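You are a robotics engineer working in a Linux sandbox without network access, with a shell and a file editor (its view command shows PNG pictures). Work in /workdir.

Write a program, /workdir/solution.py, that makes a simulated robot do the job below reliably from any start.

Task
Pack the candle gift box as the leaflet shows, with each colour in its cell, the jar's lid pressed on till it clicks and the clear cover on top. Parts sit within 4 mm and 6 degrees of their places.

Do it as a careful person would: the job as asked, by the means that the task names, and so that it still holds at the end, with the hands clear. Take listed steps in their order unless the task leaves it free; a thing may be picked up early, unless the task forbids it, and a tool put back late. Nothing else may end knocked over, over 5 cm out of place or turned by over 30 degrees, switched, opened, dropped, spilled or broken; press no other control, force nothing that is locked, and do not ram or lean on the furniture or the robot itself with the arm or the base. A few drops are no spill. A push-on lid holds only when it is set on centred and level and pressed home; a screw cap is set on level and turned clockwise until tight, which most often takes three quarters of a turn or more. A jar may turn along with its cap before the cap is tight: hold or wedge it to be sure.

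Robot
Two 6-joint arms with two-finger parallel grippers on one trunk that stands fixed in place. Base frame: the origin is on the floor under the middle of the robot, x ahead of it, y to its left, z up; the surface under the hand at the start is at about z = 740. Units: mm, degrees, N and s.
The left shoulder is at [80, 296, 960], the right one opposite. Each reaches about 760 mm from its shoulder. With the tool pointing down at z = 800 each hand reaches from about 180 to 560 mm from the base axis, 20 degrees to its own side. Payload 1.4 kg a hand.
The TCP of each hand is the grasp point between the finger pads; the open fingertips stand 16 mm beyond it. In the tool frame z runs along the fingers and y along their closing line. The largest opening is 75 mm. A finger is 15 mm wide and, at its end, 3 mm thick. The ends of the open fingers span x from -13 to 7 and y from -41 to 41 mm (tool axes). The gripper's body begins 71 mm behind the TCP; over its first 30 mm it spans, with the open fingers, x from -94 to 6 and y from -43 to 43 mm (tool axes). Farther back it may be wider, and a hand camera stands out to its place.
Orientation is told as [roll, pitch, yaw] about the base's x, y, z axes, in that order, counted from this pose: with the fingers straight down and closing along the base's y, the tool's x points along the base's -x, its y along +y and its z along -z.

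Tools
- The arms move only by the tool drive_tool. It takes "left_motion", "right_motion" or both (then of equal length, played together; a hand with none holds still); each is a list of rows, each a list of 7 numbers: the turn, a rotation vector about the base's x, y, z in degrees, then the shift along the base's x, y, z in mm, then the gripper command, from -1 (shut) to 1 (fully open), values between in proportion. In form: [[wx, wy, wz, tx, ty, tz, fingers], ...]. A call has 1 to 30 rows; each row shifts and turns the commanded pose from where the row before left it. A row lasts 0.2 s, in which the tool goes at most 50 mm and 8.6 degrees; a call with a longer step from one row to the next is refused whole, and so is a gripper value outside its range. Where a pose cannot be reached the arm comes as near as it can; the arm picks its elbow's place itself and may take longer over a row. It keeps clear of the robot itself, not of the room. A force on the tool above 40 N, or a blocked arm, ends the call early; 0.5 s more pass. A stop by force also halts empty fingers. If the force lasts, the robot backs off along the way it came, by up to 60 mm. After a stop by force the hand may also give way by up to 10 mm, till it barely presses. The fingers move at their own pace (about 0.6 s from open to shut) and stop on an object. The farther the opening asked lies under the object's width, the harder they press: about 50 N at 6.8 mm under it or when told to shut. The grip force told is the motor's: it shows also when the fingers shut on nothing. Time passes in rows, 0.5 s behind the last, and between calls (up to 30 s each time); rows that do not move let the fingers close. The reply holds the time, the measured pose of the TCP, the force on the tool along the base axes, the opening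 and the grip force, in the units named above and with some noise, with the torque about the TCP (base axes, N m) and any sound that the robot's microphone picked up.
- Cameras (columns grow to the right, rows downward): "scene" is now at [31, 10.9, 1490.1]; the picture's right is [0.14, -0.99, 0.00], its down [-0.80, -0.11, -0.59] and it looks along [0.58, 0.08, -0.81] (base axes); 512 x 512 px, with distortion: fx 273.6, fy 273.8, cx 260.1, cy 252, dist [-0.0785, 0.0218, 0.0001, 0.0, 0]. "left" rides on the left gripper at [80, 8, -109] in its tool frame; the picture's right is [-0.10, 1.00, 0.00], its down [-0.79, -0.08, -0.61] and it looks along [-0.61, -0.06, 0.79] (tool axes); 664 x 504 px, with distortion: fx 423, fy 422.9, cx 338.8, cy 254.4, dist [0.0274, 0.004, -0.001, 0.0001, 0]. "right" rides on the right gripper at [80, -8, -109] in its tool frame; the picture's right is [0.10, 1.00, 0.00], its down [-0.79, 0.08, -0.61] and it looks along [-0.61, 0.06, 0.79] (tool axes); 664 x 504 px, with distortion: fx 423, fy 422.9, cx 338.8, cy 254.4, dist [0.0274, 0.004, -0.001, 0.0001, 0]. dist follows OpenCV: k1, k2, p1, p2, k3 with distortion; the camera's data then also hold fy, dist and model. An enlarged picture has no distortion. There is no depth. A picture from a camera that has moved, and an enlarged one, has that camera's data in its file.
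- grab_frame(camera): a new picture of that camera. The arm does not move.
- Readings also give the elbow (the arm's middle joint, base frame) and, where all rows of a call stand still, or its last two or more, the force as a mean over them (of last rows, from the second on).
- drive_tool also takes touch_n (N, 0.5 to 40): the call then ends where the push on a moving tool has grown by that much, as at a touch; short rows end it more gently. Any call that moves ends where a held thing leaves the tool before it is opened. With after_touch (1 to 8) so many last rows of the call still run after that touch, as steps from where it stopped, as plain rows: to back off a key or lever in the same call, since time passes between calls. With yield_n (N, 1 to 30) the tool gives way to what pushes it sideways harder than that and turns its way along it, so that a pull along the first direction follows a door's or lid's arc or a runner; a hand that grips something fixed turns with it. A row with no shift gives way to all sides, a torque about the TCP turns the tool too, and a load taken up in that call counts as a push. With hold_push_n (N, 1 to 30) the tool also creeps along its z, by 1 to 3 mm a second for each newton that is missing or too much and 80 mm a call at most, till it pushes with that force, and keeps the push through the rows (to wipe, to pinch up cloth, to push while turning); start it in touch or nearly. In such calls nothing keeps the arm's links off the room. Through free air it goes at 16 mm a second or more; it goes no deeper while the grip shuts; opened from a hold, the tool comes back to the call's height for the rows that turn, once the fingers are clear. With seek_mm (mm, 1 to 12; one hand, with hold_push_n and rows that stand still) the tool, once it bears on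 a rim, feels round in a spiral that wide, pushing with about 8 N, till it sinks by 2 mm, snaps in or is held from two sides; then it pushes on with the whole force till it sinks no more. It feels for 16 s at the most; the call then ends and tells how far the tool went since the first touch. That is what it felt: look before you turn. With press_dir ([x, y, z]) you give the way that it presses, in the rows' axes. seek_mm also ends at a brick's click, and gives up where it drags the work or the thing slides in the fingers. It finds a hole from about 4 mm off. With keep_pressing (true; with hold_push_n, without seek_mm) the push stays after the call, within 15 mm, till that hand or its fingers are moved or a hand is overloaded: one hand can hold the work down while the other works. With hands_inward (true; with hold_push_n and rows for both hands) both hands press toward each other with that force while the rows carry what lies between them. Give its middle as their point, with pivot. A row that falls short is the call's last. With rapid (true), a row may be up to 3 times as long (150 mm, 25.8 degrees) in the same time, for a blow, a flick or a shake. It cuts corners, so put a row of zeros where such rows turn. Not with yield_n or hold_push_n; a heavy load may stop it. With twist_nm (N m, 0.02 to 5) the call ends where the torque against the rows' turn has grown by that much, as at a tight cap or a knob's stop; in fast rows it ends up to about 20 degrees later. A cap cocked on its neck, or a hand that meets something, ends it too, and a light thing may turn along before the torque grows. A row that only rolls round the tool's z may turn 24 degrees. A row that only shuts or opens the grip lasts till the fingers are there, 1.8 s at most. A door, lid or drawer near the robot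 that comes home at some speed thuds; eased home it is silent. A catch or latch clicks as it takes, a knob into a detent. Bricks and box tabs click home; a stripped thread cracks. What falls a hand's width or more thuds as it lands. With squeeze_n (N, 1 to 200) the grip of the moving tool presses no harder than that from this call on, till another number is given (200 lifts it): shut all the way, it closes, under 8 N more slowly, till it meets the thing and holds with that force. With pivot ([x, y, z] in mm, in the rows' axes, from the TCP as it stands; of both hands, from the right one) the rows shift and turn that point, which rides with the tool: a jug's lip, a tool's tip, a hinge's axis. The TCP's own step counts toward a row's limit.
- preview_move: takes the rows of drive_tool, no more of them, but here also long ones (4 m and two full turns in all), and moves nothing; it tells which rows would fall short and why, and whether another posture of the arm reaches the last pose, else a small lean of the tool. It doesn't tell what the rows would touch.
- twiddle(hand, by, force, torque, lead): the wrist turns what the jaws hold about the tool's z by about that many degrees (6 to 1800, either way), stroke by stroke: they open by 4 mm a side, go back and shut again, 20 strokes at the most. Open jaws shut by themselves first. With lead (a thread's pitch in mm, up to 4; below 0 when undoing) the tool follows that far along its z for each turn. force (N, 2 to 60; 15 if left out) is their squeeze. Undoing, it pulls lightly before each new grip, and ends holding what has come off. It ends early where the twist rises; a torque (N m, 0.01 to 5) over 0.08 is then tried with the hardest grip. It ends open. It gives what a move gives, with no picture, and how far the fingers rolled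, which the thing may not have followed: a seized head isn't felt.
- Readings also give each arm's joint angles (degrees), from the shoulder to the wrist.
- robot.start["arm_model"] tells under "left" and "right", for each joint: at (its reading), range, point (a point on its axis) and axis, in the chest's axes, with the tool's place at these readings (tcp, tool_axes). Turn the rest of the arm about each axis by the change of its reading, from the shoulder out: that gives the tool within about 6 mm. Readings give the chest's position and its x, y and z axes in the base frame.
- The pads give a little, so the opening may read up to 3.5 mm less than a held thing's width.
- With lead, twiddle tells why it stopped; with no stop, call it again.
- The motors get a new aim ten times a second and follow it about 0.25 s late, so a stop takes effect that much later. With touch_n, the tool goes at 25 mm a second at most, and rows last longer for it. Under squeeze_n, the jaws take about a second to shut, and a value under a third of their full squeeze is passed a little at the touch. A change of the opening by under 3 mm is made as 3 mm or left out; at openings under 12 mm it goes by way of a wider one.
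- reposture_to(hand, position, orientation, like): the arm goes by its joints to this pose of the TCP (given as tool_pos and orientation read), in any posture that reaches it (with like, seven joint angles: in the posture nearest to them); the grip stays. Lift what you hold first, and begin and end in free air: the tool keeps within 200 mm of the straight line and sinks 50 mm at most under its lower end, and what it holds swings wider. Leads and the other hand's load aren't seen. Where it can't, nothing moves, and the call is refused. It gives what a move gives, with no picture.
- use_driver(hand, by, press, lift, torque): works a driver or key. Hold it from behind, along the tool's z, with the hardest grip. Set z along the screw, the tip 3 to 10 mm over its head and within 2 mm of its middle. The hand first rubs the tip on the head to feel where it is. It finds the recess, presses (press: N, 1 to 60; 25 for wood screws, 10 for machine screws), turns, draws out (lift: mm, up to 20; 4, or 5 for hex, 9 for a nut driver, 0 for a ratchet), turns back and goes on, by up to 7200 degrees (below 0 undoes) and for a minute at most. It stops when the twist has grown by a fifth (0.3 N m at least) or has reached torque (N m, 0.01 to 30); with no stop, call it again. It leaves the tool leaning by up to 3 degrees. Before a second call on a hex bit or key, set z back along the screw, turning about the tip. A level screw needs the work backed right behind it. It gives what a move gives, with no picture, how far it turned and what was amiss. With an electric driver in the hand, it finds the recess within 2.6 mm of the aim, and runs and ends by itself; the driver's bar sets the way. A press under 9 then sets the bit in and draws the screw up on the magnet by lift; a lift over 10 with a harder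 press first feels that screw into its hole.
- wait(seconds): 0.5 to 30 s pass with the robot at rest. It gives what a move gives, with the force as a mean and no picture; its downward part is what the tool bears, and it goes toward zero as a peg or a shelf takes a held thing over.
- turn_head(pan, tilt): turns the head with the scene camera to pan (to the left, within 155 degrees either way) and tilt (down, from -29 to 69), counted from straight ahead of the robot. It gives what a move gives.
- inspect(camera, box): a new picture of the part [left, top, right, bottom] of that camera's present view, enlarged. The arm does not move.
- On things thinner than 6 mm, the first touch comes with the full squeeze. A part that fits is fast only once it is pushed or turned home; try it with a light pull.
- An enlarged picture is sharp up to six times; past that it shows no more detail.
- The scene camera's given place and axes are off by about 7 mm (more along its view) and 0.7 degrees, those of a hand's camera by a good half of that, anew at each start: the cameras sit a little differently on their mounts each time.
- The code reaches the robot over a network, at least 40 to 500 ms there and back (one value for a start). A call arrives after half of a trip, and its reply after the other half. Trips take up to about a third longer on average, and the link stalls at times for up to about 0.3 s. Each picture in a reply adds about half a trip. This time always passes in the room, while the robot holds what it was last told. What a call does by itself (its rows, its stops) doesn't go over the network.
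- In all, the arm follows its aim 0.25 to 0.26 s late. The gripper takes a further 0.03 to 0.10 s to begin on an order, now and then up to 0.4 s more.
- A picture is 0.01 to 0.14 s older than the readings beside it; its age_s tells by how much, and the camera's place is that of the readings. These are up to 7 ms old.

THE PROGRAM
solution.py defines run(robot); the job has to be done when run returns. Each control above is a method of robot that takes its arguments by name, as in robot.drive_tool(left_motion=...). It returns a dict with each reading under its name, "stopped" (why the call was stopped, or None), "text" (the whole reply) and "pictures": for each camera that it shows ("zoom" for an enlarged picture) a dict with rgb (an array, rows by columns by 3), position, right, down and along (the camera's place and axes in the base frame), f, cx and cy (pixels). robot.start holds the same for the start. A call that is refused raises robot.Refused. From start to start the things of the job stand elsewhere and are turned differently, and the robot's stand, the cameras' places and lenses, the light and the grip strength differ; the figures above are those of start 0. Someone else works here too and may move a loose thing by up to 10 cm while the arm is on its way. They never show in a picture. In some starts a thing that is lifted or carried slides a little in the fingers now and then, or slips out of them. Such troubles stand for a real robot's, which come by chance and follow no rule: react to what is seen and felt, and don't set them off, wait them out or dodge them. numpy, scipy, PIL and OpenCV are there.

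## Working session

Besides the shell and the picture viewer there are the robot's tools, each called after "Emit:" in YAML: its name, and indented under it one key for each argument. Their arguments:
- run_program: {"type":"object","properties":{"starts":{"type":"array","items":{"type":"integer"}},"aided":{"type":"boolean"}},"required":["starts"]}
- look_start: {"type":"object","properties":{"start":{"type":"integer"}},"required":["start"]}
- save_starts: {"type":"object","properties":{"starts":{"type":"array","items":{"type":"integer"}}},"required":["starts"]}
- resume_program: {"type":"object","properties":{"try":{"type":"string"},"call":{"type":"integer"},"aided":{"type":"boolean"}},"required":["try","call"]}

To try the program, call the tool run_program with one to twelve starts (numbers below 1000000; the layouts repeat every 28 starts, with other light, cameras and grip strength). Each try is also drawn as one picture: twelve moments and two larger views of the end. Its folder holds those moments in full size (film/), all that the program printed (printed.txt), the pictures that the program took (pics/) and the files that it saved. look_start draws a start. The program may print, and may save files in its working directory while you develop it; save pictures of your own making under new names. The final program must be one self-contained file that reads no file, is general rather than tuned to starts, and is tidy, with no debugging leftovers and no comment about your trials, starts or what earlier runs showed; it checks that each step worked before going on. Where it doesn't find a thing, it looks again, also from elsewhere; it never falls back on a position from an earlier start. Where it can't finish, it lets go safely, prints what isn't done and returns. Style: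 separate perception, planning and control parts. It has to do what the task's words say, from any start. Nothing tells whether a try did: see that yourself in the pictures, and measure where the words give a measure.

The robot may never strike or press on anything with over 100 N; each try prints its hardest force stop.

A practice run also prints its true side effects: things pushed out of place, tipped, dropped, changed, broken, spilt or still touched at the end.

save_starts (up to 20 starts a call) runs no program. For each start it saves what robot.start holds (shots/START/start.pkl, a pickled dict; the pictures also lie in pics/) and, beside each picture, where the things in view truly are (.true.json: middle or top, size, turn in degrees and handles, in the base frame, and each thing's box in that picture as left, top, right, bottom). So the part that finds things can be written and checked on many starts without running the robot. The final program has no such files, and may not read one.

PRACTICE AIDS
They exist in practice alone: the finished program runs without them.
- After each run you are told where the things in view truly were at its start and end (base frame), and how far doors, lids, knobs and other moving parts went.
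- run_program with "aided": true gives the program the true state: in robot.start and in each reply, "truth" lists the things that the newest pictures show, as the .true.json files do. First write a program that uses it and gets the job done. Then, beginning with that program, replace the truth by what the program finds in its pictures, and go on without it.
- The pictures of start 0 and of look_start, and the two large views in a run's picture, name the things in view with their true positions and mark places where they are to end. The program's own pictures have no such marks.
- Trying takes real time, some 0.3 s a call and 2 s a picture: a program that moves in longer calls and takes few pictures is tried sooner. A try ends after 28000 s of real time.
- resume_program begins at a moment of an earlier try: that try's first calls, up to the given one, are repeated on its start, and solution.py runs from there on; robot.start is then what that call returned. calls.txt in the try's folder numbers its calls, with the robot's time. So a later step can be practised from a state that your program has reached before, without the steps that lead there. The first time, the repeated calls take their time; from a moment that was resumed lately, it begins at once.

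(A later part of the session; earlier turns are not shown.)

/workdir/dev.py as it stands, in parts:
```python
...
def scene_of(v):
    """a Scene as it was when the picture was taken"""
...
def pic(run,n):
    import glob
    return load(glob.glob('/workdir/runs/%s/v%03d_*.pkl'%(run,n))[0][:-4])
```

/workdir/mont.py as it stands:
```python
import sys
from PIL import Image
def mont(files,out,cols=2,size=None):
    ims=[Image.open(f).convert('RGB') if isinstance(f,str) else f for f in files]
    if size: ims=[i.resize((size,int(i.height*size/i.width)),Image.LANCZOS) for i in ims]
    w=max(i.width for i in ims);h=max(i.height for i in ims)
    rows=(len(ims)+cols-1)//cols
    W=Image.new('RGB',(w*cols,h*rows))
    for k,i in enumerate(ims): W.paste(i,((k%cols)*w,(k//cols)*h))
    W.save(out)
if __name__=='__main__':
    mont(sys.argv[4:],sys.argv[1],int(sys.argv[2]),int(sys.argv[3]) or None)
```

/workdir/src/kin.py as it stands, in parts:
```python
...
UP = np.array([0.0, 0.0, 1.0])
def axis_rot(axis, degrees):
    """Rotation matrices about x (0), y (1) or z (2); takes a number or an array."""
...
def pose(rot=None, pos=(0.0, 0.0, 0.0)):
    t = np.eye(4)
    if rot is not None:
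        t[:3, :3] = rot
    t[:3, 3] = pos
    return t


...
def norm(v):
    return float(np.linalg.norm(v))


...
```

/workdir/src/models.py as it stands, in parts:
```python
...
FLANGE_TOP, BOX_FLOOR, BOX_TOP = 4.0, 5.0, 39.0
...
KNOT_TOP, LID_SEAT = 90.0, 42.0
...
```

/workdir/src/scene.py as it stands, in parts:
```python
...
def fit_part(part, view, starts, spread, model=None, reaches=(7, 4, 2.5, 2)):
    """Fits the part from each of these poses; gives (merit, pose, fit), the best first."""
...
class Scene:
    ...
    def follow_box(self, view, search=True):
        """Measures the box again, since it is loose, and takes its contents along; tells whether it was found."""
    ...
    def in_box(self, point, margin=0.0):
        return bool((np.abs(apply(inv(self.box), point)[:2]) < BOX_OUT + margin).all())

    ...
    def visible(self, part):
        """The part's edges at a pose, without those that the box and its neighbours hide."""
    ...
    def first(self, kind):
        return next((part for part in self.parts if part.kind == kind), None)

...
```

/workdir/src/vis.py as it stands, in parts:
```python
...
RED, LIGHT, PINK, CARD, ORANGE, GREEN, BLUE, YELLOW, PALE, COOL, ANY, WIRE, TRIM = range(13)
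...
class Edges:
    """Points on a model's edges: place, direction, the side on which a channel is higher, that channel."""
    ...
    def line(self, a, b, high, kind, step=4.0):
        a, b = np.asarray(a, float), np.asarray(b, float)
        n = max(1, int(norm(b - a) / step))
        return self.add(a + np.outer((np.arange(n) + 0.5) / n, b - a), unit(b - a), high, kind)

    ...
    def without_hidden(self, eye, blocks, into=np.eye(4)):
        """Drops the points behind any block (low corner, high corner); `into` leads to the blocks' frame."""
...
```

```bash
cd /workdir; cat src/close.py src/devlog.py; cat dev.py; cat /tmp/v1.py; cat /tmp/tr.sh; cat /tmp/x.py
```

```text
from scene import *

# ---------------------------------------------------------------- perception: parts at and in the hand

# The ways in which a part may have slid between the fingers: a turn about their closing line, and shifts along the pads.
SMALL_SLIDES = np.vstack([np.zeros(3), np.diag([8.0, 5.0, 5.0]), np.diag([-8.0, -5.0, -5.0])])
LARGE_SLIDES = [(turn, x, z) for turn in (-32, -20, -10, 0, 10, 20, 32) for x in (-7, 0, 7) for z in (-6, 1, 8)]


def landmarks(scene, skip=None):
    """The things by which a hand finds its true pose: the box and the dividers."""
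    cards = [p for p in scene.parts if p is not skip and p.kind in CARDS and scene.in_box(p.middle, 170)]
    return [(scene.box_model(), scene.box)] + [(scene.visible(p)(p.pose), p.pose) for p in cards]


def sight_part(scene, part, view, doubt=1.0):
    """Measures a part in a picture of the hand's camera; tells whether it is there."""
    if part.kind in CARDS:
        spread = np.array([0.5, 0.5, 0.8, 3, 3, 2])
    elif part.kind == "cover":
        spread = np.array([1.2, 1.2, 2, 5, 5, 3])
    elif tilt_of(part.pose) < 2.5:
        spread = np.array([0.6, 0.6, 8, 5, 5, 2])
    else:
        spread = np.array([8, 8, 8, 5, 5, 3.5])
    start, middle = part.pose, apply(part.pose, UP * part.size[2] * 0.7)
    sight = Sight(view, scene.visible(part)(start), lambda x: inv(view.camera) @ part.nudged(start, x), 1.6,
                  1.0 if part.kind in ROUND else 0.6)
    starts = [np.zeros(6)]
    for turn in best_shifts(sight, starts[0], int(40 * doubt), 3):
        pixel = view.project(exp_rot(turn) @ apply(inv(view.camera), middle))
        starts.append(np.r_[0, 0, 0, view.on_level(pixel, middle[2]) - middle])
    if part.kind == "lid" and spread[0] > 1 and doubt >= 1:
        out = scene.board_depth(middle)[1]
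        starts += [x + np.r_[np.cross(UP, out) * tilt, 0, 0, 0] for x in starts[:2] for tilt in (-10, 10)]
    fits = [fit_edges([sight], x, spread * doubt, (10, 6, 4, 2.5, 2)) for x in starts]
    fit = max(fits, key=lambda f: f.share - 0.004 * f.surprise)
    log("   sight", view.name, part.name, "score %.0f share %.2f surprise %.1f" % (fit.score, fit.share, fit.surprise), fit.x)
    if fit.share < 0.24 or fit.surprise > 60:
        return False
    if fit.score > 6:
        part.pose = part.nudged(start, fit.x)
    return True


class Load:
    """A part between the fingers, and its pose in the tool frame."""

    def __init__(self, part, held):
        self.part, self.origin, self.goal, self.attempts, self.doubtful = part, part.pose, None, 0, False
        if part.kind in CARDS:
            normal = held[:3, 1] * np.sign(held[1, 1])
            turn = np.cross(normal, (0, 1, 0))
        else:
            turn = np.cross(held[:3, 2], unit(held[:3, 2] * (1, 0, 1)))
        held = pose(exp_rot(np.degrees(turn))) @ held
        self.held = self.seat = shifted(held, (0, -held[1, 3], 0))

    def blocking(self, view, tool):
        """A copy of the picture with the part blocked out."""
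        view = copy.copy(view)
        if self.part.kind != "cover":
            block_out(view, [apply(inv(view.camera) @ tool @ self.held, self.part.corners())], 6)
        return view

    def measure(self, scene, tracker, q, close, far=None):
        """Finds how the part sits, from the hand's picture and the head's; tells whether they agree with it being held.

        `seat` also takes up the hand's own error. A part that is hidden keeps its pose.
        """
        part, tool, to_camera = self.part, tracker.tool(q), inv(tracker.mount())

        def held(x):
            return pose(exp_rot(x[:3]), x[3:6]) @ self.held

        def merit(fit):
            return fit.share - 0.003 * fit.surprise

        leeway, last = (1.2, (3, 3)) if part.kind in ROUND else (0.6, (2, 2))
        model = scene.visible(part)(tool @ self.held)
        sights = [Sight(close, held_lid_edges if part.kind == "lid" else model, lambda x: to_camera @ held(x), 2.5, leeway)]
        if far is not None:
            sights.append(Sight(far, model, lambda x: inv(far.camera) @ nudged(tool, x[6:]) @ held(x)))
        steady = {"short": (0.3, 1, 0.3, 1.2, 0.3, 1), "long": (0.3, 1, 0.3, 1.2, 0.3, 1), "cover": (1, 1.5, 2, 2, 0.7, 2)}
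        spread = np.r_[steady.get(part.kind, (2, 3, 2, 2, 0.6, 2)), 0.15, 0.15, 0.15, 0.5, 0.5, 0.5]
        fit = fit_edges(sights, np.zeros(12), spread, (8, 5, 3, *last))
        if fit.tried < 15:
            return True
        for slides, wider in ((SMALL_SLIDES, (6, 5, 5)), (LARGE_SLIDES, (20, 10, 10))):
            spread[[1, 3, 5]] = wider
            slid = max((fit_edges(sights, np.r_[0, turn, 0, x, 0, z, np.zeros(6)], spread, (14, 8, 5, 3, *last)) for turn, x, z in slides),
                       key=merit)
            fit = slid if merit(slid) > 1.2 * merit(fit) and slid.score > fit.score + 3 else fit
            if fit.share > 0.36:
                break
        log("   load", close.name, far and far.name, "score %.0f share %.2f surprise %.1f" % (fit.score, fit.share, fit.surprise), fit.x[:6])
        if fit.share < 0.28:
            return False
        self.doubtful |= abs(fit.x[1]) > 2 or norm(fit.x[3:6]) > 2.5
        self.held, self.seat = held(fit.x), inv(tool) @ nudged(tool, fit.x[6:]) @ held(fit.x)
        return True
from work import *
import pickle, copy
from PIL import Image
np.set_printoptions(precision=2,suppress=True,linewidth=200)
class DEV:
    n=0; tag=''; arms={}; scene=None; truth=None; alltruth={}; last={}
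    def report():
        sc=DEV.scene; tr=DEV.alltruth.get('survey')
        log('SURVEY',len(sc.parts),'box',sc.box[:2,3],'%.2f'%yaw_of(sc.box))
        for p in sc.parts:
            loc=inv(sc.box)@p.pose; key=id(p)
            if key not in DEV.last or norm(DEV.last[key]-loc[:3,3])>1 or p.share<ENOUGH[p.kind]+.07:
                log('     ',p.name,loc[:3,3],'tilt %.1f yaw %.1f share %.2f'%(tilt_of(loc),yaw_of(loc),p.share))
            DEV.last[key]=loc[:3,3]
    def finish():
        pickle.dump(PLAYS,open('plays.pkl','wb'))
def dev_state():
    return {h:dict(q=a.q.copy(),x=a.tracker.x.copy(),cov=a.tracker.cov.copy(),opening=a.opening,aim=a.aim.copy(),clock=a.reply['clock'],
                   load=a.load and (a.load.part.kind,a.load.part.colour,a.load.held.copy())) for h,a in DEV.arms.items()}
def scene_state():
    s=DEV.scene
    return s and dict(box=s.box,board=s.board,leaflet=s.leaflet,error=s.error,balance=s.balance,scheme=s.scheme,stock=dict(s.stock),parts=[(p.kind,p.colour,p.pose.copy()) for p in s.parts])
def take_picture(robot,camera,box=None):
    r=robot.grab_frame(camera=camera) if box is None else robot.inspect(camera=camera,box=[int(v) for v in box])
    p=dict(list(r['pictures'].values())[0]); v=View(p)
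    name='v%03d_%s%s_%s'%(DEV.n,camera[0],'' if box is None else 'z',DEV.tag); DEV.n+=1
    Image.fromarray(p.pop('rgb')).save(name+'.png',compress_level=1)
    p.update(cam=camera,box=box,truth=r.get('truth'),arms=dev_state(),scene=scene_state())
    pickle.dump(p,open(name+'.pkl','wb')); v.name=name[:4]
    return v
LOG=open('log.txt','w',buffering=1)
def log(*a): print(*a,file=LOG)
PLAYS=[]
_play=Arm.play
def _logged_play(self,aims,**o):
    q0=self.q.copy(); a0=self.aim.copy()
    try: _play(self,aims,**o)
    finally:
        PLAYS.append(dict(hand=self.hand,q0=q0,aim0=a0,aims=np.atleast_2d(aims).copy(),q=self.q.copy(),lead=self.lag.x.copy(),F=self.force.copy(),clock=self.reply['clock'],tag=DEV.tag,w=self.opening,n=DEV.n))
        ex=[l for l in self.reply['text'].split('\n') if l.strip() and not l.startswith(('left','right','chest','clock','head','stops so'))]
        if ex: log('      TEXT',*ex)
Arm.play=_logged_play
import sys,pickle,glob,os
sys.path.insert(0,'/workdir/src')
from vis import *
from PIL import Image
from mont import mont
np.set_printoptions(precision=2,suppress=True,linewidth=160)
def load(path):
    p=pickle.load(open(path+'.pkl','rb')); p['rgb']=np.array(Image.open(path+'.png').convert('RGB'))
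    v=View(p); v.meta=p; return v
def darkmask(v):
    im=cv2.GaussianBlur(v.rgb,(0,0),1.5).astype(int)
    m=((im.max(2)<75)&(im.max(2)-im.min(2)<30)).astype(np.uint8)
    m=cv2.morphologyEx(m,cv2.MORPH_OPEN,np.ones((5,5),np.uint8))
    v.blocked=cv2.dilate(m,np.ones((9,9),np.uint8))>0
def draw(v,items,scale=1,crop=None):
    im=cv2.resize(v.rgb,None,fx=scale,fy=scale,interpolation=cv2.INTER_CUBIC)
    for px,col in items:
        for p in np.atleast_2d(px):
            if np.abs(p).max()<5000: cv2.circle(im,tuple(np.rint(((p+.5)*scale-.5)*8).astype(int)),8,col,-1,cv2.LINE_AA,3)
    if crop: im=im[crop[1]*scale:crop[3]*scale,crop[0]*scale:crop[2]*scale]
    return Image.fromarray(im)
def toolread(st,h): return pose(Rotation.from_euler('xyz',st[h+'_orientation'],degrees=True).as_matrix()@TOOL_DOWN,st[h+'_tool_pos'])
from track import *
def tracker_of(v,h):
    t=HandTracker(h); a=v.meta['arms'][h]; t.x=a['x'].copy(); t.cov=a['cov'].copy(); return t,a
def handcam(v,learn=True):
    h=v.meta['cam']; t,a=tracker_of(v,h); t.block_hand(v,a['opening'])
    box=(v.meta.get('extra') or {}).get('box')
    if learn and box is not None: v.fit=t.learn_pose(v,a['q'],[(box_edges,box)])
    v.tracker=t; v.tool=t.tool(a['q']); return t.camera(a['q'])
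def truth(v,key): return [t for t in v.meta['truth'] if key in t['name']]
def show(sight,x,scale=2,pad=25,found=True):
    rows,px,_,_=sight.lay_out(x)
    lo=np.maximum(px.min(0)-pad,0).astype(int); hi=(px.max(0)+pad).astype(int)
    return draw(sight.view,[(px,(0,255,255))]+([(sight.found,(255,0,0))] if found else []),scale,(*lo,*hi))
def tiles(ims,out,cols,size=400):
    res=[]
    for im in ims:
        s=size/max(im.size); res.append(im.resize((int(im.width*s),int(im.height*s)),Image.LANCZOS))
    mont(res,out,cols)
def scene_of(v):
    """a Scene as it was when the picture was taken"""
    import scene as S
    st=v.meta['scene']; sc=S.Scene(None)
    for k in ('box','board','leaflet','error','balance','scheme'): setattr(sc,k,st[k])
    sc.stock=st.get('stock',sc.stock)
    sc.parts=[Part(k,p.copy(),c) for k,c,p in st['parts']]
    if v.meta['cam']=='scene': v.camera=nudged(v.told,sc.error)
    sc.views=[v]
    return sc
def pic(run,n):
    import glob
    return load(glob.glob('/workdir/runs/%s/v%03d_*.pkl'%(run,n))[0][:-4])
import sys; sys.path.insert(0,'/workdir')
from dev import *
from scene import *
ims=[]
for a in sys.argv[1:]:
    run,n=a.split(':'); v=pic(run,int(n)); sc=scene_of(v); sc.follow_box(v)
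    p=sc.first('cover'); home=sc.box@pose(axis_rot(2,90),UP*FLANGE_TOP)
    for sp in ([0.05,0.05,.5,1,1,0.05],[0.05,0.05,4,5,5,0.05],[3,3,5,4,4,2]):
        m,pl,f=fit_part(p,v,[home],sp,sc.visible(p))[0]
        print(a,'%.2f'%m,f.x,'%.0f'%f.score)
    s=Sight(v,sc.visible(p)(home),lambda x:inv(v.camera)@home); s.match(None,4)
    ims.append(show(s,None,3))
    print([(t['centre'],t['tilt']) for t in v.meta['truth'] or [] if 'cover' in t['name'] or 'gift box' in t['name']])
tiles(ims,'/tmp/m.png',2,900)
for d in /workdir/runs/$1_start*; do echo "== $(basename $d) legs $(grep -c ^LEG $d/log.txt)"; grep -n -E "^(TROUBLE|STOP|REFUSED)|TEXT" $d/log.txt | grep -v "heard: snap" | cut -c1-${2:-110} | awk -F: '{k=$0; sub(/^[0-9]+:/,"",k); if(k==p){n++; next} if(n)print "     x"n+1; n=0; p=k; print} END{if(n)print "     x"n+1}' | head -${3:-12}; done
import sys; sys.path.insert(0,'/workdir')
from dev import *
import glob,re
def near(run,ns,key):
    for n in ns:
        v=pic(run,n); print(n,v.meta['cam'],[(t['centre'],t['tilt'],t['yaw']) for t in v.meta['truth'] or [] if key in t['name']])
if __name__=='__main__': near(sys.argv[1],map(int,sys.argv[3:]),sys.argv[2])
```

```bash
cd /workdir; grep -n -E "^(LEG|TROUBLE|SURVEY)|cover" runs/022_start7/log.txt | tail -32 | cut -c1-170; ls runs/022_start7 | grep -E "v1(5[5-9]|6[0-9]).*png" | tr '\n' ' '; python3 /tmp/v1.py 022_start7:164
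```

```text
491:SURVEY 14 box [542.21 -27.4 ] 0.91
493:LEG 406 blue tulip left cost 12 [396.62 -40.31 776.  ] -> [541.29  30.59 754.  ] [ 0.2  -0.37 -0.9 ]
521:SURVEY 14 box [542.23 -27.4 ] 0.91
523:LEG 699 blue tulip right cost 11 [ 455.94 -323.56  776.  ] -> [543.15 -85.39 754.  ] [ 0.3   0.07 -0.95]
531:TROUBLE the right hand was stopped: stopped in row 8 (right hand): the held thing left the tool; the commanded pose is now the measured one
532:TROUBLE the blue tulip slipped out
535:SURVEY 14 box [542.22 -27.4 ] 0.91
537:LEG 771 blue tulip right cost 11 [ 456.3  -321.81  776.03] -> [543.14 -85.39 754.  ] [ 0.31  0.04 -0.95]
568:SURVEY 14 box [542.24 -27.4 ] 0.92
570:LEG 822 pink tulip right cost 10 [ 419.04 -401.94  775.99] -> [479.32  29.6  754.  ] [ 0.23 -0.2  -0.95]
603:SURVEY 14 box [542.24 -27.39] 0.91
605:LEG 747 pink tulip left cost 12 [482.35  28.08 781.02] -> [479.33  29.61 754.  ] [ 0.2  -0.23 -0.95]
635:SURVEY 14 box [542.26 -27.38] 0.91
638:LEG 878 green tulip right cost 10 [ 564.63 -440.47  775.98] -> [480.27 -28.36 754.  ] [ 0.23 -0.21 -0.95]
663:SURVEY 14 box [542.26 -27.38] 0.91
666:LEG 969 orange tulip right cost 8 [ 347.59 -256.35  766.99] -> [481.19 -86.35 754.  ] [ 0.17  0.   -0.98]
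697:SURVEY 14 box [542.27 -27.38] 0.91
700:LEG 924 cover left cost 24 [582.41 326.1  785.  ] -> [542.27 -27.38 753.  ] [ 0.75  0.03 -0.66]
702:   sight v158 cover score 18 share 0.88 surprise 0.0 [-0.02  0.08 -0.16 -0.5   0.48 -0.4 ]
704:   sight v159 cover score 55 share 0.41 surprise 0.7 [ 0.39  0.18 -0.09 -0.17  0.48  0.51]
733:SURVEY 13 box [542.38 -27.36] 0.89
735:      cover [ 7.12 -0.01 -2.47] tilt 2.1 yaw 91.1 share 0.38
736:LEG 1020 cover right cost 19 [548.62 -28.23 782.5 ] -> [542.38 -27.36 753.  ] [ 0.    0.54 -0.84]
739:   sight v167 cover score 23 share 0.57 surprise 1.8 [ 0.52  0.14  0.91 -0.94  3.73  2.61]
743:   sight v168 cover score 8 share 0.29 surprise 0.2 [-0.11 -0.01  0.   -0.03 -0.44 -0.49]
801:TROUBLE the cover does not go into its place
804:SURVEY 13 box [542.38 -26.84] 0.80
846:TROUBLE the cover does not go into its place
849:TROUBLE the right hand was stopped: out of reach
852:SURVEY 13 box [542.17 -26.72] 0.70
884:SURVEY 14 box [542.4  -26.72] 0.70
886:      cover [2.91 0.9  4.  ] tilt 0.0 yaw 90.0 share 0.47
v155_sz_survey.png v156_sz_survey.png v157_sz_survey.png v158_l_cover_pick.png v159_l_cover_pick.png v160_l_cover_place.png v161_sz_cover_place.png v162_l_cover_place.png v163_sz_cover_place.png v164_sz_survey.png v165_sz_survey.png v166_sz_survey.png v167_r_cover_pick.png v168_r_cover_pick.png v169_r_cover_place.png 022_start7:164 0.33 [ 0.    0.   -0.05  2.59 -0.11  0.  ] 60
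022_start7:164 0.35 [ 0.   -0.   -0.09  2.66 -0.13 -0.  ] 60
022_start7:164 0.46 [ 0.46 -5.37  0.11  4.48 -0.05 -0.53] 81
[([531.0, -35.0, 799.0], 0)]
```

View /tmp/m.png

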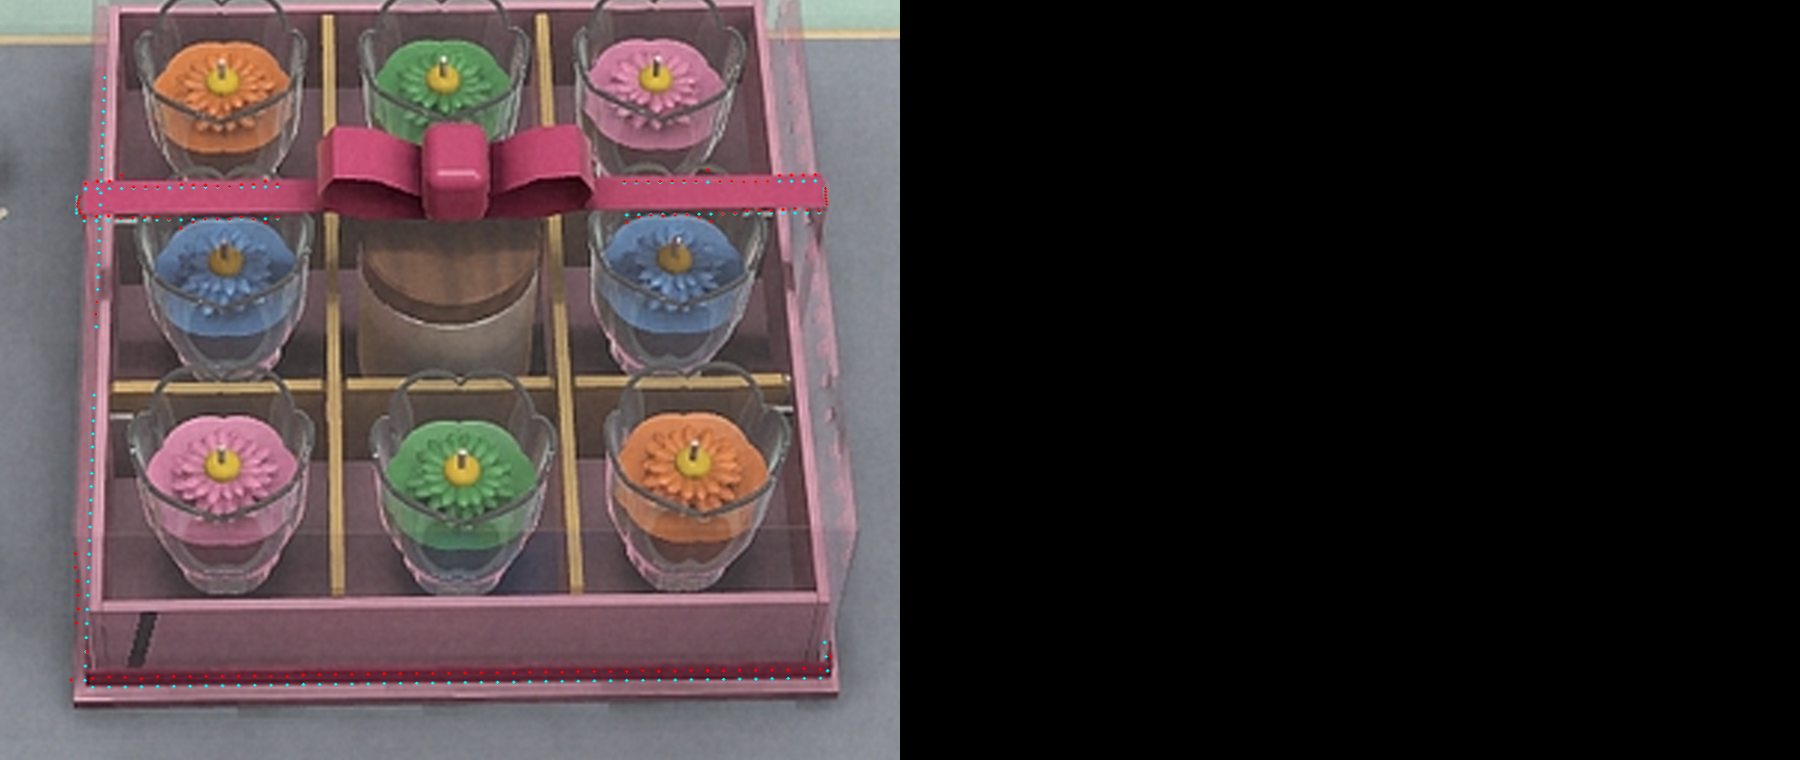

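```bash
cd /workdir; grep -n "def cover_edges" -A32 src/models.py; sed -n 700,735p runs/022_start7/log.txt | grep -v step | cut -c1-170; python3 /tmp/x.py 022_start7 box 164 | cut -c1-300
```

```text
149:def cover_edges(eye):
150-    """The dark trim round the foot, and the ribbon, which runs along x."""
151-    edges = Edges()
152-    for s in (1, -1):
153-        edges.line([-93, s * 99, 2.5], [93, s * 99, 2.5], UP, TRIM)
154-        for u in (1, -1):
155-            edges.line([s * 93, u * 99, 2.5], [s * 93, u * 9, 2.5], UP, TRIM)
156-            edges.line([s * 42, u * 5, 71.2], [s * 93, u * 5, 71.2], [0, u, 0], PALE, 3.0)
157-            if abs(eye[0] - s * 93) > 0.25 * norm(eye):
158-                edges.line([s * 93.5, u * 5, 6], [s * 93.5, u * 5, 70], [0, u, 0], PALE, 3.0)
159-        if eye[0] * s < 93:
160-            edges.line([s * 93.5, -3, 71.2], [s * 93.5, 3, 71.2], [s, 0, 0], PALE, 1.0)
161-    return edges.without_hidden(eye, [[[-37, -10, 72], [37, 10, KNOT_TOP]]])
162-
163-
164-def board_edges(eye):
165-    edges = Edges()
166-    for axis in (0, 1):
167-        for sign in (1, -1):
168-            out, along = np.eye(3)[axis] * sign, np.eye(3)[1 - axis] * (MAT_HALF[1 - axis] - 12)
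169-            edges.line(out * MAT_HALF[axis] - along, out * MAT_HALF[axis] + along, out, ORANGE, 8.0 - 4.0 * axis)
170-    return edges
171-
172-
173-def leaflet_edges(eye):
174-    """The lines that frame the leaflet's eight pictures; x runs up the sheet."""
175-    edges = Edges()
176-    for x in (7.0, 138.7, 270.7):
177-        edges.line([x, -201.2, 0], [x, 202.6, 0], [1, 0, 0], WIRE, 6.0)
178-    for y in (202.6, 102.1, 0.4, -100.7, -201.2):
179-        edges.line([7.0, y, 0], [270.7, y, 0], [0, 1, 0], WIRE, 6.0)
180-    return edges
181-
LEG 924 cover left cost 24 [582.41 326.1  785.  ] -> [542.27 -27.38 753.  ] [ 0.75  0.03 -0.66]
   travel left lack -12.0 32
   sight v158 cover score 18 share 0.88 surprise 0.0 [-0.02  0.08 -0.16 -0.5   0.48 -0.4 ]
      settle 0 [ 0.15 -0.15  0.15 -0.43  0.37 -0.1 ]
   sight v159 cover score 55 share 0.41 surprise 0.7 [ 0.39  0.18 -0.09 -0.17  0.48  0.51]
      settle 2 [ 0.31  0.2  -0.06 -0.71  0.67 -0.04]
   gripped 19.4 [ 0.29  0.25 -0.08 -0.83  0.88 -0.06]
   rise [-0.02  0.39  0.06 -1.91  1.01 66.54]
   travel left lack -1.0 50
   box v161 score 310 share 0.69 [-0.02 -0.1  -0.02]
   learn v160 False blur 5.1 score 57 share 0.35 surprise 0.2 [ 0.03  0.11 -0.04 -0.34 -0.18 -0.53]
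   load v160 v161 score 121 share 0.35 surprise 1.7 [-0.04 -0.57  0.42  1.42 -0.49 -0.19]
      settle 1 [-0.01  0.32 -0.02  0.31 -0.33  0.72]
      settle 3 [ 0.26 -0.47  0.05  0.67 -0.14 -0.6 ]
   box v163 score 249 share 0.56 [-0.01  0.11 -0.02]
   learn v162 True blur 5.1 score 67 share 0.35 surprise 0.4 [ 0.06  0.06  0.07 -0.03  0.64 -0.28]
   load v162 v163 score 147 share 0.46 surprise 0.8 [-0.12  0.21 -0.07 -1.26  0.31  0.27]
      settle 0 [-0.01 -0.54 -0.19  0.2  -0.07 -1.01]
   lower 26
   push [-0. -0. -1.] 0.0 [ 0.11 -0.    0.33 -0.02 -0.09 -0.07] [ 3.  -1.  -0.6]
   lower 12
   push [-0. -0. -1.] 0.0 [-0.05 -0.33  0.22  0.42 -0.63  0.11] [-2.7  1.2 -1.3]
   lower -1
   push [-0. -0. -1.] 0.0 [ 0.35  0.01  0.3  -0.72  2.29 -2.65] [ 4.3 -0.7  2.5]
   rise [ 0.42  0.87 -0.1  -1.17 -0.06 29.53]
   travel left lack -6.8 40
   box v164 score 331 share 0.71 [0.01 0.09 0.06]
SURVEY 13 box [542.38 -27.36] 0.89
      closed jar [0.49 0.08 5.02] tilt 0.0 yaw 38.9 share 0.51
      cover [ 7.12 -0.01 -2.47] tilt 2.1 yaw 91.1 share 0.38
164 scene [([531.0, -35.0, 799.0], 0, 90.0)]
```

```bash
cd /workdir; cat > /tmp/v2.py <<'EOF'
import sys; sys.path.insert(0,'/workdir')
from dev import *
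from scene import *
import re
def ribbon(eye, near=True):
    edges = Edges()
    for s in (1, -1):
        if near and s*eye[1] > 99 + 0.25*norm(eye): edges.line([-93, s * 99, 2.5], [93, s * 99, 2.5], UP, TRIM)
        for u in (1, -1):
            edges.line([s * 42, u * 5, 71.2], [s * 93, u * 5, 71.2], [0, u, 0], PALE, 3.0)
        if eye[0] * s < 93:
            edges.line([s * 93.5, -3, 71.2], [s * 93.5, 3, 71.2], [s, 0, 0], PALE, 1.0)
    return edges.without_hidden(eye, [[[-37, -10, 72], [37, 10, KNOT_TOP]]])
for d in sorted(glob.glob('/workdir/runs/02[12]_start*')):
    run=os.path.basename(d)
    fs=sorted(glob.glob(d+'/v*_cover_*.pkl'))
    if not fs: continue
    ns=[int(os.path.basename(f)[1:4]) for f in fs]
    for n in ns:
        g=glob.glob(d+'/v%03d_sz_survey.pkl'%(n+1))
        if not g: continue
        v=pic(run,n+1); sc=scene_of(v); sc.follow_box(v)
        p=sc.first('cover')
        if p is None or not sc.in_box(p.middle): continue
        home=sc.box@pose(axis_rot(2,90),UP*FLANGE_TOP)
        out=[]
        for model in (sc.visible(p),lambda _:ribbon,lambda _:(lambda e:ribbon(e,False))):
            for sp in ([0.05,0.05,1,2,2,0.05],[3,3,5,4,4,2]):
                m,pl,f=fit_part(p,v,[home],sp,model)[0]
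                out.append('%.2f'%m+(' (%.1f %.1f)'%tuple(f.x[3:5]) if sp[0]<1 else ' |'))
        print(run,n+1,*out,[(t['centre'][2],t['tilt']) for t in v.meta['truth'] or [] if 'cover' in t['name']])
EOF
python3 /tmp/v2.py
```

```text
021_start0 144 0.47 (2.2 -0.3) 0.61 | 0.50 (2.2 -0.2) 0.64 | 0.44 (1.2 -0.3) 0.42 | [(799.0, 0)]
021_start0 153 0.46 (2.2 1.3) 0.48 | 0.49 (2.2 -0.4) 0.65 | 0.45 (1.2 -0.3) 0.52 | [(799.0, 0)]
021_start1 182 0.46 (2.2 -2.0) 0.56 | 0.66 (2.2 -0.3) 0.77 | 0.63 (1.6 -0.3) 0.65 | [(799.0, 0)]
021_start1 191 0.53 (1.8 0.6) 0.58 | 0.72 (1.8 0.5) 0.79 | 0.66 (1.4 0.5) 0.66 | [(799.0, 0)]
021_start11 211 0.52 (2.3 0.0) 0.57 | 0.47 (2.3 -1.5) 0.58 | 0.37 (0.3 0.1) 0.40 | [(799.0, 0)]
021_start11 220 0.50 (1.6 0.3) 0.64 | 0.48 (1.6 0.7) 0.62 | 0.47 (-0.5 0.5) 0.51 | [(799.0, 0)]
021_start11 229 0.50 (2.7 0.5) 0.60 | 0.46 (2.6 -0.7) 0.55 | 0.36 (0.7 -0.6) 0.40 | [(799.0, 0)]
021_start11 238 0.55 (0.6 -0.1) 0.64 | 0.50 (0.6 0.0) 0.68 | 0.48 (-1.4 0.1) 0.51 | [(799.0, 0)]
021_start11 249 0.50 (2.8 -0.3) 0.59 | 0.45 (2.8 -0.6) 0.58 | 0.38 (0.7 -0.5) 0.40 | [(799.0, 0)]
021_start11 258 0.50 (2.7 0.1) 0.58 | 0.45 (2.7 0.1) 0.56 | 0.35 (0.6 0.2) 0.39 | [(799.0, 0)]
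021_start11 269 0.51 (2.1 -0.1) 0.60 | 0.49 (2.1 -0.5) 0.57 | 0.40 (-0.0 -0.1) 0.42 | [(799.0, 0)]
021_start11 278 0.56 (-0.2 -0.2) 0.67 | 0.52 (-0.2 -0.1) 0.68 | 0.49 (-1.6 -0.1) 0.54 | [(799.0, 0)]
021_start16 158 0.65 (2.3 -1.1) 0.73 | 0.66 (2.2 -0.5) 0.75 | 0.59 (1.5 -0.5) 0.61 | [(799.0, 0)]
021_start2 198 0.67 (-0.0 -0.2) 0.69 | 0.70 (-0.0 -0.2) 0.73 | 0.58 (-0.2 -0.1) 0.61 | [(799.0, 0)]
021_start4 145 0.46 (-0.0 -0.5) 0.46 | 0.63 (-0.0 -0.5) 0.63 | 0.43 (-0.0 -0.5) 0.45 | [(799.0, 0)]
021_start6 144 0.53 (2.5 0.8) 0.60 | 0.48 (2.5 -1.4) 0.62 | 0.35 (0.8 -1.4) 0.38 | [(799.0, 0)]
021_start6 153 0.50 (2.4 0.5) 0.59 | 0.45 (2.4 -1.8) 0.60 | 0.37 (0.5 -1.7) 0.37 | [(799.0, 0)]
021_start6 162 0.53 (1.1 0.8) 0.58 | 0.48 (1.0 -1.4) 0.55 | 0.33 (0.2 -1.4) 0.34 | [(799.0, 0)]
021_start8 144 0.53 (0.1 0.2) 0.59 | 0.49 (0.1 0.1) 0.59 | 0.33 (-1.1 0.4) 0.40 | [(799.0, 0)]
021_start9 163 0.51 (2.1 0.1) 0.61 | 0.49 (2.0 0.1) 0.63 | 0.42 (1.1 0.1) 0.40 | [(799.0, 0)]
022_start10 159 0.44 (2.1 1.9) 0.59 | 0.47 (2.1 0.1) 0.61 | 0.48 (0.5 0.1) 0.54 | [(799.0, 0)]
022_start11 181 0.51 (0.7 0.0) 0.61 | 0.49 (0.7 0.0) 0.63 | 0.43 (-1.1 -0.1) 0.47 | [(799.0, 0)]
022_start13 181 0.54 (2.3 0.4) 0.65 | 0.53 (2.3 -1.5) 0.69 | 0.57 (1.6 -1.5) 0.57 | [(799.0, 0)]
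022_start14 158 0.51 (2.4 -0.3) 0.66 | 0.48 (2.4 0.7) 0.70 | 0.48 (0.7 0.7) 0.55 | [(799.0, 0)]
022_start17 136 0.47 (2.3 -0.1) 0.58 | 0.50 (2.3 -0.0) 0.62 | 0.44 (1.3 -0.0) 0.44 | [(799.0, 0)]
022_start18 141 0.45 (2.2 0.6) 0.64 | 0.51 (2.2 -1.3) 0.66 | 0.46 (1.1 -1.3) 0.47 | [(799.0, 0)]
022_start19 157 0.51 (-0.3 -0.3) 0.58 | 0.49 (-0.3 -0.2) 0.60 | 0.35 (-1.6 -0.3) 0.33 | [(799.0, 0)]
022_start3 138 0.37 (2.4 -0.4) 0.47 | 0.51 (2.4 -0.4) 0.65 | 0.47 (1.1 -0.5) 0.47 | [(799.0, 0)]
022_start5 163 0.65 (2.1 0.9) 0.70 | 0.66 (2.1 -0.2) 0.69 | 0.52 (1.7 -0.2) 0.60 | [(799.0, 0)]
022_start7 164 0.34 (2.6 -0.1) 0.46 | 0.46 (2.7 -0.1) 0.61 | 0.46 (0.4 -0.2) 0.47 | [(799.0, 0)]
022_start7 193 0.47 (2.9 0.9) 0.58 | 0.47 (2.9 1.5) 0.62 | 0.42 (0.7 1.5) 0.45 | [(799.0, 0)]
```

```bash
cd /workdir; grep -n -E "^(LEG|TROUBLE|SURVEY|STOP)|push|gripped|load v|short|long" runs/022_start15/log.txt | sed -n '/^[3-9][0-9][0-9]:/p' | grep -v "^3[0-4]" | tail -75 | cut -c1-150
```

```text
383:   gripped 41.7 [-0.08 -0.12 -0.01 -1.4   0.78  1.05]
387:   load v083 None score 67 share 0.55 surprise 0.1 [-0.12  0.48  0.21 -0.15 -0.06 -0.35]
391:   load v084 None score 58 share 0.48 surprise 0.0 [ 0.1   0.29  0.01 -0.07  0.    0.03]
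394:   push [-0. -0. -1.] 0.0 [-0.26  0.14 -0.06 -1.49  0.2  -3.49] [ 0.6  0.  -0.9]
395:   push [-0. -0. -1.] 3.5 [-0.09  0.37  0.22 -1.47  1.33 -0.19] [0.7 1.5 0.1]
401:SURVEY 14 box [439.3  -83.68] -0.17
403:LEG 518 pink tulip right cost 11 [ 291.06 -197.17  776.01] -> [ 501.13 -141.87  754.  ] [-0.17 -0.04 -0.99]
409:   gripped 42.1 [-0.12  0.11 -0.88  0.02  0.95  0.89]
413:   load v090 None score 74 share 0.63 surprise 0.1 [ 0.08  0.7  -0.15  0.16 -0.05 -0.16]
417:   load v091 None score 77 share 0.65 surprise 0.1 [-0.02  0.05 -0.1   0.12 -0.12 -0.34]
428:   push [-0. -0. -1.] 0.0 [-0.1   0.45  0.07 -2.65 -1.31 -1.75] [ 0.1 -0.7  0.2]
435:SURVEY 14 box [439.3  -83.68] -0.17
437:LEG 570 blue tulip right cost 10 [ 476.15 -236.1   775.99] -> [439.46 -25.68 754.  ] [ 0.3  -0.06 -0.95]
444:   gripped 41.7 [ 0.05 -0.18  0.07  0.6   0.64  0.61]
448:   load v097 None score 72 share 0.59 surprise 0.2 [-0.12  0.72  0.02  0.38 -0.09 -0.51]
453:   load v098 None score 64 share 0.57 surprise 0.1 [-0.32  0.06  0.31 -0.01 -0.04 -0.05]
459:   push [-0. -0. -1.] 0.0 [-0.14  0.15 -0.05  0.17 -0.89 -1.23] [-2.4 -0.6 -0.6]
464:SURVEY 14 box [439.29 -83.69] -0.17
466:LEG 615 blue tulip right cost 11 [ 391.22 -386.73  775.99] -> [ 439.13 -141.69  754.  ] [ 0.13 -0.12 -0.98]
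473:   gripped 41.7 [-0.03 -0.    0.45 -0.53 -0.44 -0.13]
477:   load v104 None score 71 share 0.58 surprise 0.3 [ 0.49  0.25  0.09  0.18 -0.2  -0.51]
481:   load v105 None score 68 share 0.56 surprise 0.1 [-0.    0.05  0.08  0.13 -0.11 -0.35]
486:   push [-0. -0. -1.] 0.0 [-0.04 -0.15 -0.03  0.02 -0.1  -0.87] [-0.5 -0.4 -1.4]
491:SURVEY 14 box [439.3  -83.68] -0.17
493:LEG 657 pink tulip right cost 9 [ 473.25 -418.15  775.99] -> [377.46 -25.51 754.  ] [ 0.24 -0.19 -0.95]
501:   gripped 41.7 [ 0.05 -0.09 -0.25 -0.54 -0.63 -0.77]
505:   load v111 None score 77 share 0.63 surprise 0.2 [ 0.51  0.74  0.01 -0.38 -0.07 -0.23]
512:   load v112 None score 77 share 0.63 surprise 0.0 [-0.05  0.03  0.21 -0.02 -0.03  0.03]
516:   push [-0. -0. -1.] 0.0 [ 0.02 -0.02 -0.02  0.05 -0.5  -1.14] [ 0.  -0.1  1.1]
521:SURVEY 14 box [439.32 -83.68] -0.17
523:LEG 702 green tulip right cost 13 [ 235.63 -274.67  766.97] -> [377.32 -83.49 754.  ] [-0.15 -0.08 -0.98]
529:   gripped 42.1 [ 0.21 -0.22  0.57  1.16  0.12  1.14]
533:   load v118 None score 60 share 0.51 surprise 0.1 [-0.29 -0.09  0.08  0.15 -0.07 -0.53]
537:   load v119 None score 60 share 0.51 surprise 0.1 [-0.24  0.11 -0.02  0.16 -0.01 -0.46]
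542:   push [-0. -0. -1.] 0.0 [ 0.1   0.08  0.1  -0.16  0.22 -1.05] [-2.2 -1.5 -0.8]
547:SURVEY 14 box [439.32 -83.69] -0.17
549:LEG 745 orange tulip right cost 54 [ 618.2  -438.09  759.7 ] -> [295.6  243.28 766.1 ] [ 0.69 -0.03 -0.72]
558:   gripped 40.6 [-0.34 -0.87 -0.06  0.08 -0.46  0.91]
561:   load v125 None score 33 share 0.46 surprise 0.4 [-0.13  3.67 -0.65  3.33 -0.18 -2.96]
566:   push [-0. -0. -1.] 0.0 [ -0.82   0.27   0.01  -1.54  -3.34 -10.01] [-0.3 -3.   1.8]
567:   push [-0. -0. -1.] 10.0 [-2.08  0.82 -0.05 -2.99 -7.41 -8.56] [-0.3 -1.9  3.5]
568:   push [-0. -0. -1.] 18.6 [-2.51  0.99 -0.1  -4.04 -9.32 -7.91] [-1.4 -3.   3.4]
569:TROUBLE the orange tulip does not go into its place
573:SURVEY 13 box [439.33 -83.65] -0.17
575:   load v129 None score 32 share 0.43 surprise 0.2 [-0.01  1.16 -0.12 -0.2  -0.15  0.02]
579:   push [-0. -0. -1.] 0.0 [-0.68  0.22  0.06 -2.12 -2.48 -9.8 ] [-1.7 -2.1  0.7]
580:   push [-0. -0. -1.] 9.8 [-1.88  0.74 -0.06 -3.39 -6.79 -8.49] [-2.  -1.8  2. ]
581:   push [-0. -0. -1.] 18.3 [ -2.94   1.14  -0.18  -4.55 -10.74  -7.27] [-2.3 -4.9  3.7]
582:TROUBLE the orange tulip does not go into its place
586:SURVEY 13 box [439.33 -83.63] -0.18
587:      short divider [29.08  0.76  7.92] tilt 0.9 yaw 90.5 share 0.68
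589:   load v133 None score 29 share 0.40 surprise 0.4 [ 0.32  1.66  0.27 -0.34 -0.01 -0.09]
592:   push [-0. -0. -1.] 0.0 [-1.12  0.19 -0.06 -1.69 -4.61 -9.73] [-0.6 -2.7  1.2]
593:   push [-0. -0. -1.] 9.7 [-2.07  0.64 -0.1  -3.8  -7.11 -8.48] [-2.  -4.2  2.4]
594:   push [-0. -0. -1.] 18.2 [ -2.87   0.87  -0.29  -3.78 -10.23  -6.81] [-0.4 -2.   3.2]
595:TROUBLE the orange tulip does not go into its place
599:SURVEY 13 box [439.35 -83.61] -0.18
600:      short divider [28.31  0.86  9.18] tilt 1.2 yaw 90.7 share 0.70
602:   load v137 None score 31 share 0.43 surprise 2.1 [-0.68 23.19 -0.93  2.24 -0.3   2.89]
603:TROUBLE the orange tulip has shifted in the fingers
607:SURVEY 13 box [439.34 -83.6 ] -0.18
608:TROUBLE there is no place for the orange tulip
610:SURVEY 13 box [439.34 -83.6 ] -0.18
611:TROUBLE there is no place for the orange tulip
613:SURVEY 13 box [439.34 -83.61] -0.18
614:TROUBLE there is no place for the orange tulip
616:SURVEY 13 box [439.34 -83.6 ] -0.18
617:TROUBLE there is no place for the orange tulip
619:SURVEY 13 box [439.34 -83.6 ] -0.18
620:TROUBLE there is no place for the orange tulip
622:SURVEY 13 box [439.34 -83.61] -0.18
623:TROUBLE there is no place for the orange tulip
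625:SURVEY 13 box [439.34 -83.6 ] -0.18
626:TROUBLE there is no place for the orange tulip
627:TROUBLE there is no place for the orange tulip
```

```bash
cd /workdir; grep -n -E "^(LEG|TROUBLE)" runs/022_start12/log.txt | tail -14 | cut -c1-130; n=$(grep -n "^LEG.*70[0-9]\.[0-9]* *-36" runs/022_start12/log.txt | head -1 | cut -d: -f1); sed -n "$n,+28p" runs/022_start12/log.txt | cut -c1-170; grep -h -E "^ +(orange|green|blue|pink) tulip|closed jar \[" runs/02[12]_start*/log.txt | awk '{x=$0; gsub(/[\[\]]/," "); if(($3<100&&$3>-100&&$4<100&&$4>-100)&&$NF<0.56) print x}' | cut -c1-90 | sort -k12 | awk '{print $1,$2,$NF}' | sort | uniq -c | sort -k4 | head -30
```

```text
480:LEG 669 pink tulip right cost 8 [ 363.2  -185.89  776.  ] -> [462.94  20.8  754.  ] [ 0.28  0.13 -0.95]
515:LEG 724 green tulip right cost 8 [ 390.27 -422.76  775.98] -> [463.21 -37.19 754.  ] [ 0.28 -0.14 -0.95]
544:LEG 771 orange tulip right cost 8 [ 349.56 -264.87  775.99] -> [463.46 -95.18 754.  ] [ 0.17  0.   -0.98]
584:TROUBLE the part for the next place cannot be found or reached
601:TROUBLE the part for the next place cannot be found or reached
615:TROUBLE the part for the next place cannot be found or reached
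632:TROUBLE the part for the next place cannot be found or reached
649:TROUBLE the part for the next place cannot be found or reached
666:TROUBLE the part for the next place cannot be found or reached
680:TROUBLE the part for the next place cannot be found or reached
695:TROUBLE the part for the next place cannot be found or reached
709:TROUBLE the part for the next place cannot be found or reached
723:TROUBLE the part for the next place cannot be found or reached
726:TROUBLE the part for the next place cannot be found or reached
LEG 577 blue tulip right cost 68 [ 700.24 -367.08  759.89] -> [379.4   22.23 766.59] [ 0.68 -0.02 -0.73]
   travel right lack -1.0 46
   sight v102 blue tulip score 46 share 0.53 surprise 0.6 [ 1.4   0.49  2.36 -2.02 -1.45  1.5 ]
      settle 0 [ 0.06 -0.54  0.04  1.22 -0.36  3.37]
   sight v103 blue tulip score 32 share 0.33 surprise 0.5 [ 1.23 -1.24  0.63 -0.51  0.55 -0.72]
        step [-0.4   0.31  0.    0.   -1.7   0.  ] [-0.5   0.03 -0.04 -0.01 -1.78 -0.  ] [ 0.66 -0.59  0.26 -0.98  0.46 -2.35]
        step [ 0.    0.32  0.    0.   -0.19  0.  ] [ 0.    0.87 -0.38  0.01 -0.21  0.  ] [ 0.02 -0.5  -0.02 -0.85  0.85 -2.61]
        step [ 0.   -0.39  0.    0.29  0.    0.  ] [ 0.08 -0.07  0.03  0.29  0.04  0.04] [-0.09 -0.74 -0.08  0.15  0.16  2.82]
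        step [-0.06 -0.34  0.    0.    0.    0.  ] [-0.02 -0.14 -1.59  0.43 -0.08 -0.05] [-0.11 -0.86 -0.08  0.86 -0.58  2.89]
        step [-0.03 -0.62  2.57 -1.24  0.    0.  ] [-0.03 -0.    2.7  -0.7   0.06  0.02] [-0.03 -0.22 -0.11 -4.17  0.11 -5.56]
        step [ 0.   -0.67  0.   -0.68  0.    0.  ] [ 0.03  0.02 -0.03 -0.51  0.01  0.03] [-0.15 -1.21 -0.08  3.97 -0.52  6.76]
        step [-0.03 -0.67  0.   -0.16  0.    0.  ] [-0.   -0.08 -0.95  0.08 -0.04 -0.05] [-0.12 -0.95 -0.08  2.31 -0.6   5.87]
        step [-0.04 -0.19  0.    0.56  0.    0.  ] [-0.05  0.06  0.29  1.33  0.04  0.01] [-0.05 -0.48 -0.11 -1.29 -0.16  0.62]
      settle 8 [-0.31 -2.63 -0.18  4.85 -0.33  6.28]
   gripped 40.0 [-0.3  -2.58 -0.18  4.7  -0.33  6.38]
   rise [ 0.34  2.24 -0.01 -7.89  0.99 34.54]
   travel right lack -1.0 53
STOP stopped in row 6 (right hand): the held thing left the tool; the commanded pose is now the measured one [] [ 41.07  35.58 102.14  11.82  62.37 -35.7 ]
TROUBLE the right hand was stopped: stopped in row 6 (right hand): the held thing left the tool; the commanded pose is now the measured one
   rise [-0.06 -1.21  0.08  3.12  0.98 23.99]
TROUBLE the blue tulip slipped out
   travel right lack -12.0 47
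   box v104 score 386 share 0.79 [ 0.01 -0.   -0.01]
SURVEY 14 box [525.2  -36.92] 0.26
      blue tulip [ 218.9  -311.62    7.66] tilt 84.2 yaw -142.7 share 0.69
LEG 669 pink tulip right cost 8 [ 363.2  -185.89  776.  ] -> [462.94  20.8  754.  ] [ 0.28  0.13 -0.95]
   travel right lack -3.6 23
   sight v107 pink tulip score 93 share 0.65 surprise 0.1 [ 0.09 -0.04  0.24 -0.68 -0.12  0.52]
        step [ 0.11  0.    0.   -1.12 -0.21  0.  ] [ 0.07  0.03  0.01 -1.1  -0.21 -0.02] [ 0.21 -0.28  0.04  2.2   1.59  0.75]
      5 closed jar 0.49
      6 closed jar 0.50
     19 closed jar 0.51
     25 closed jar 0.52
```

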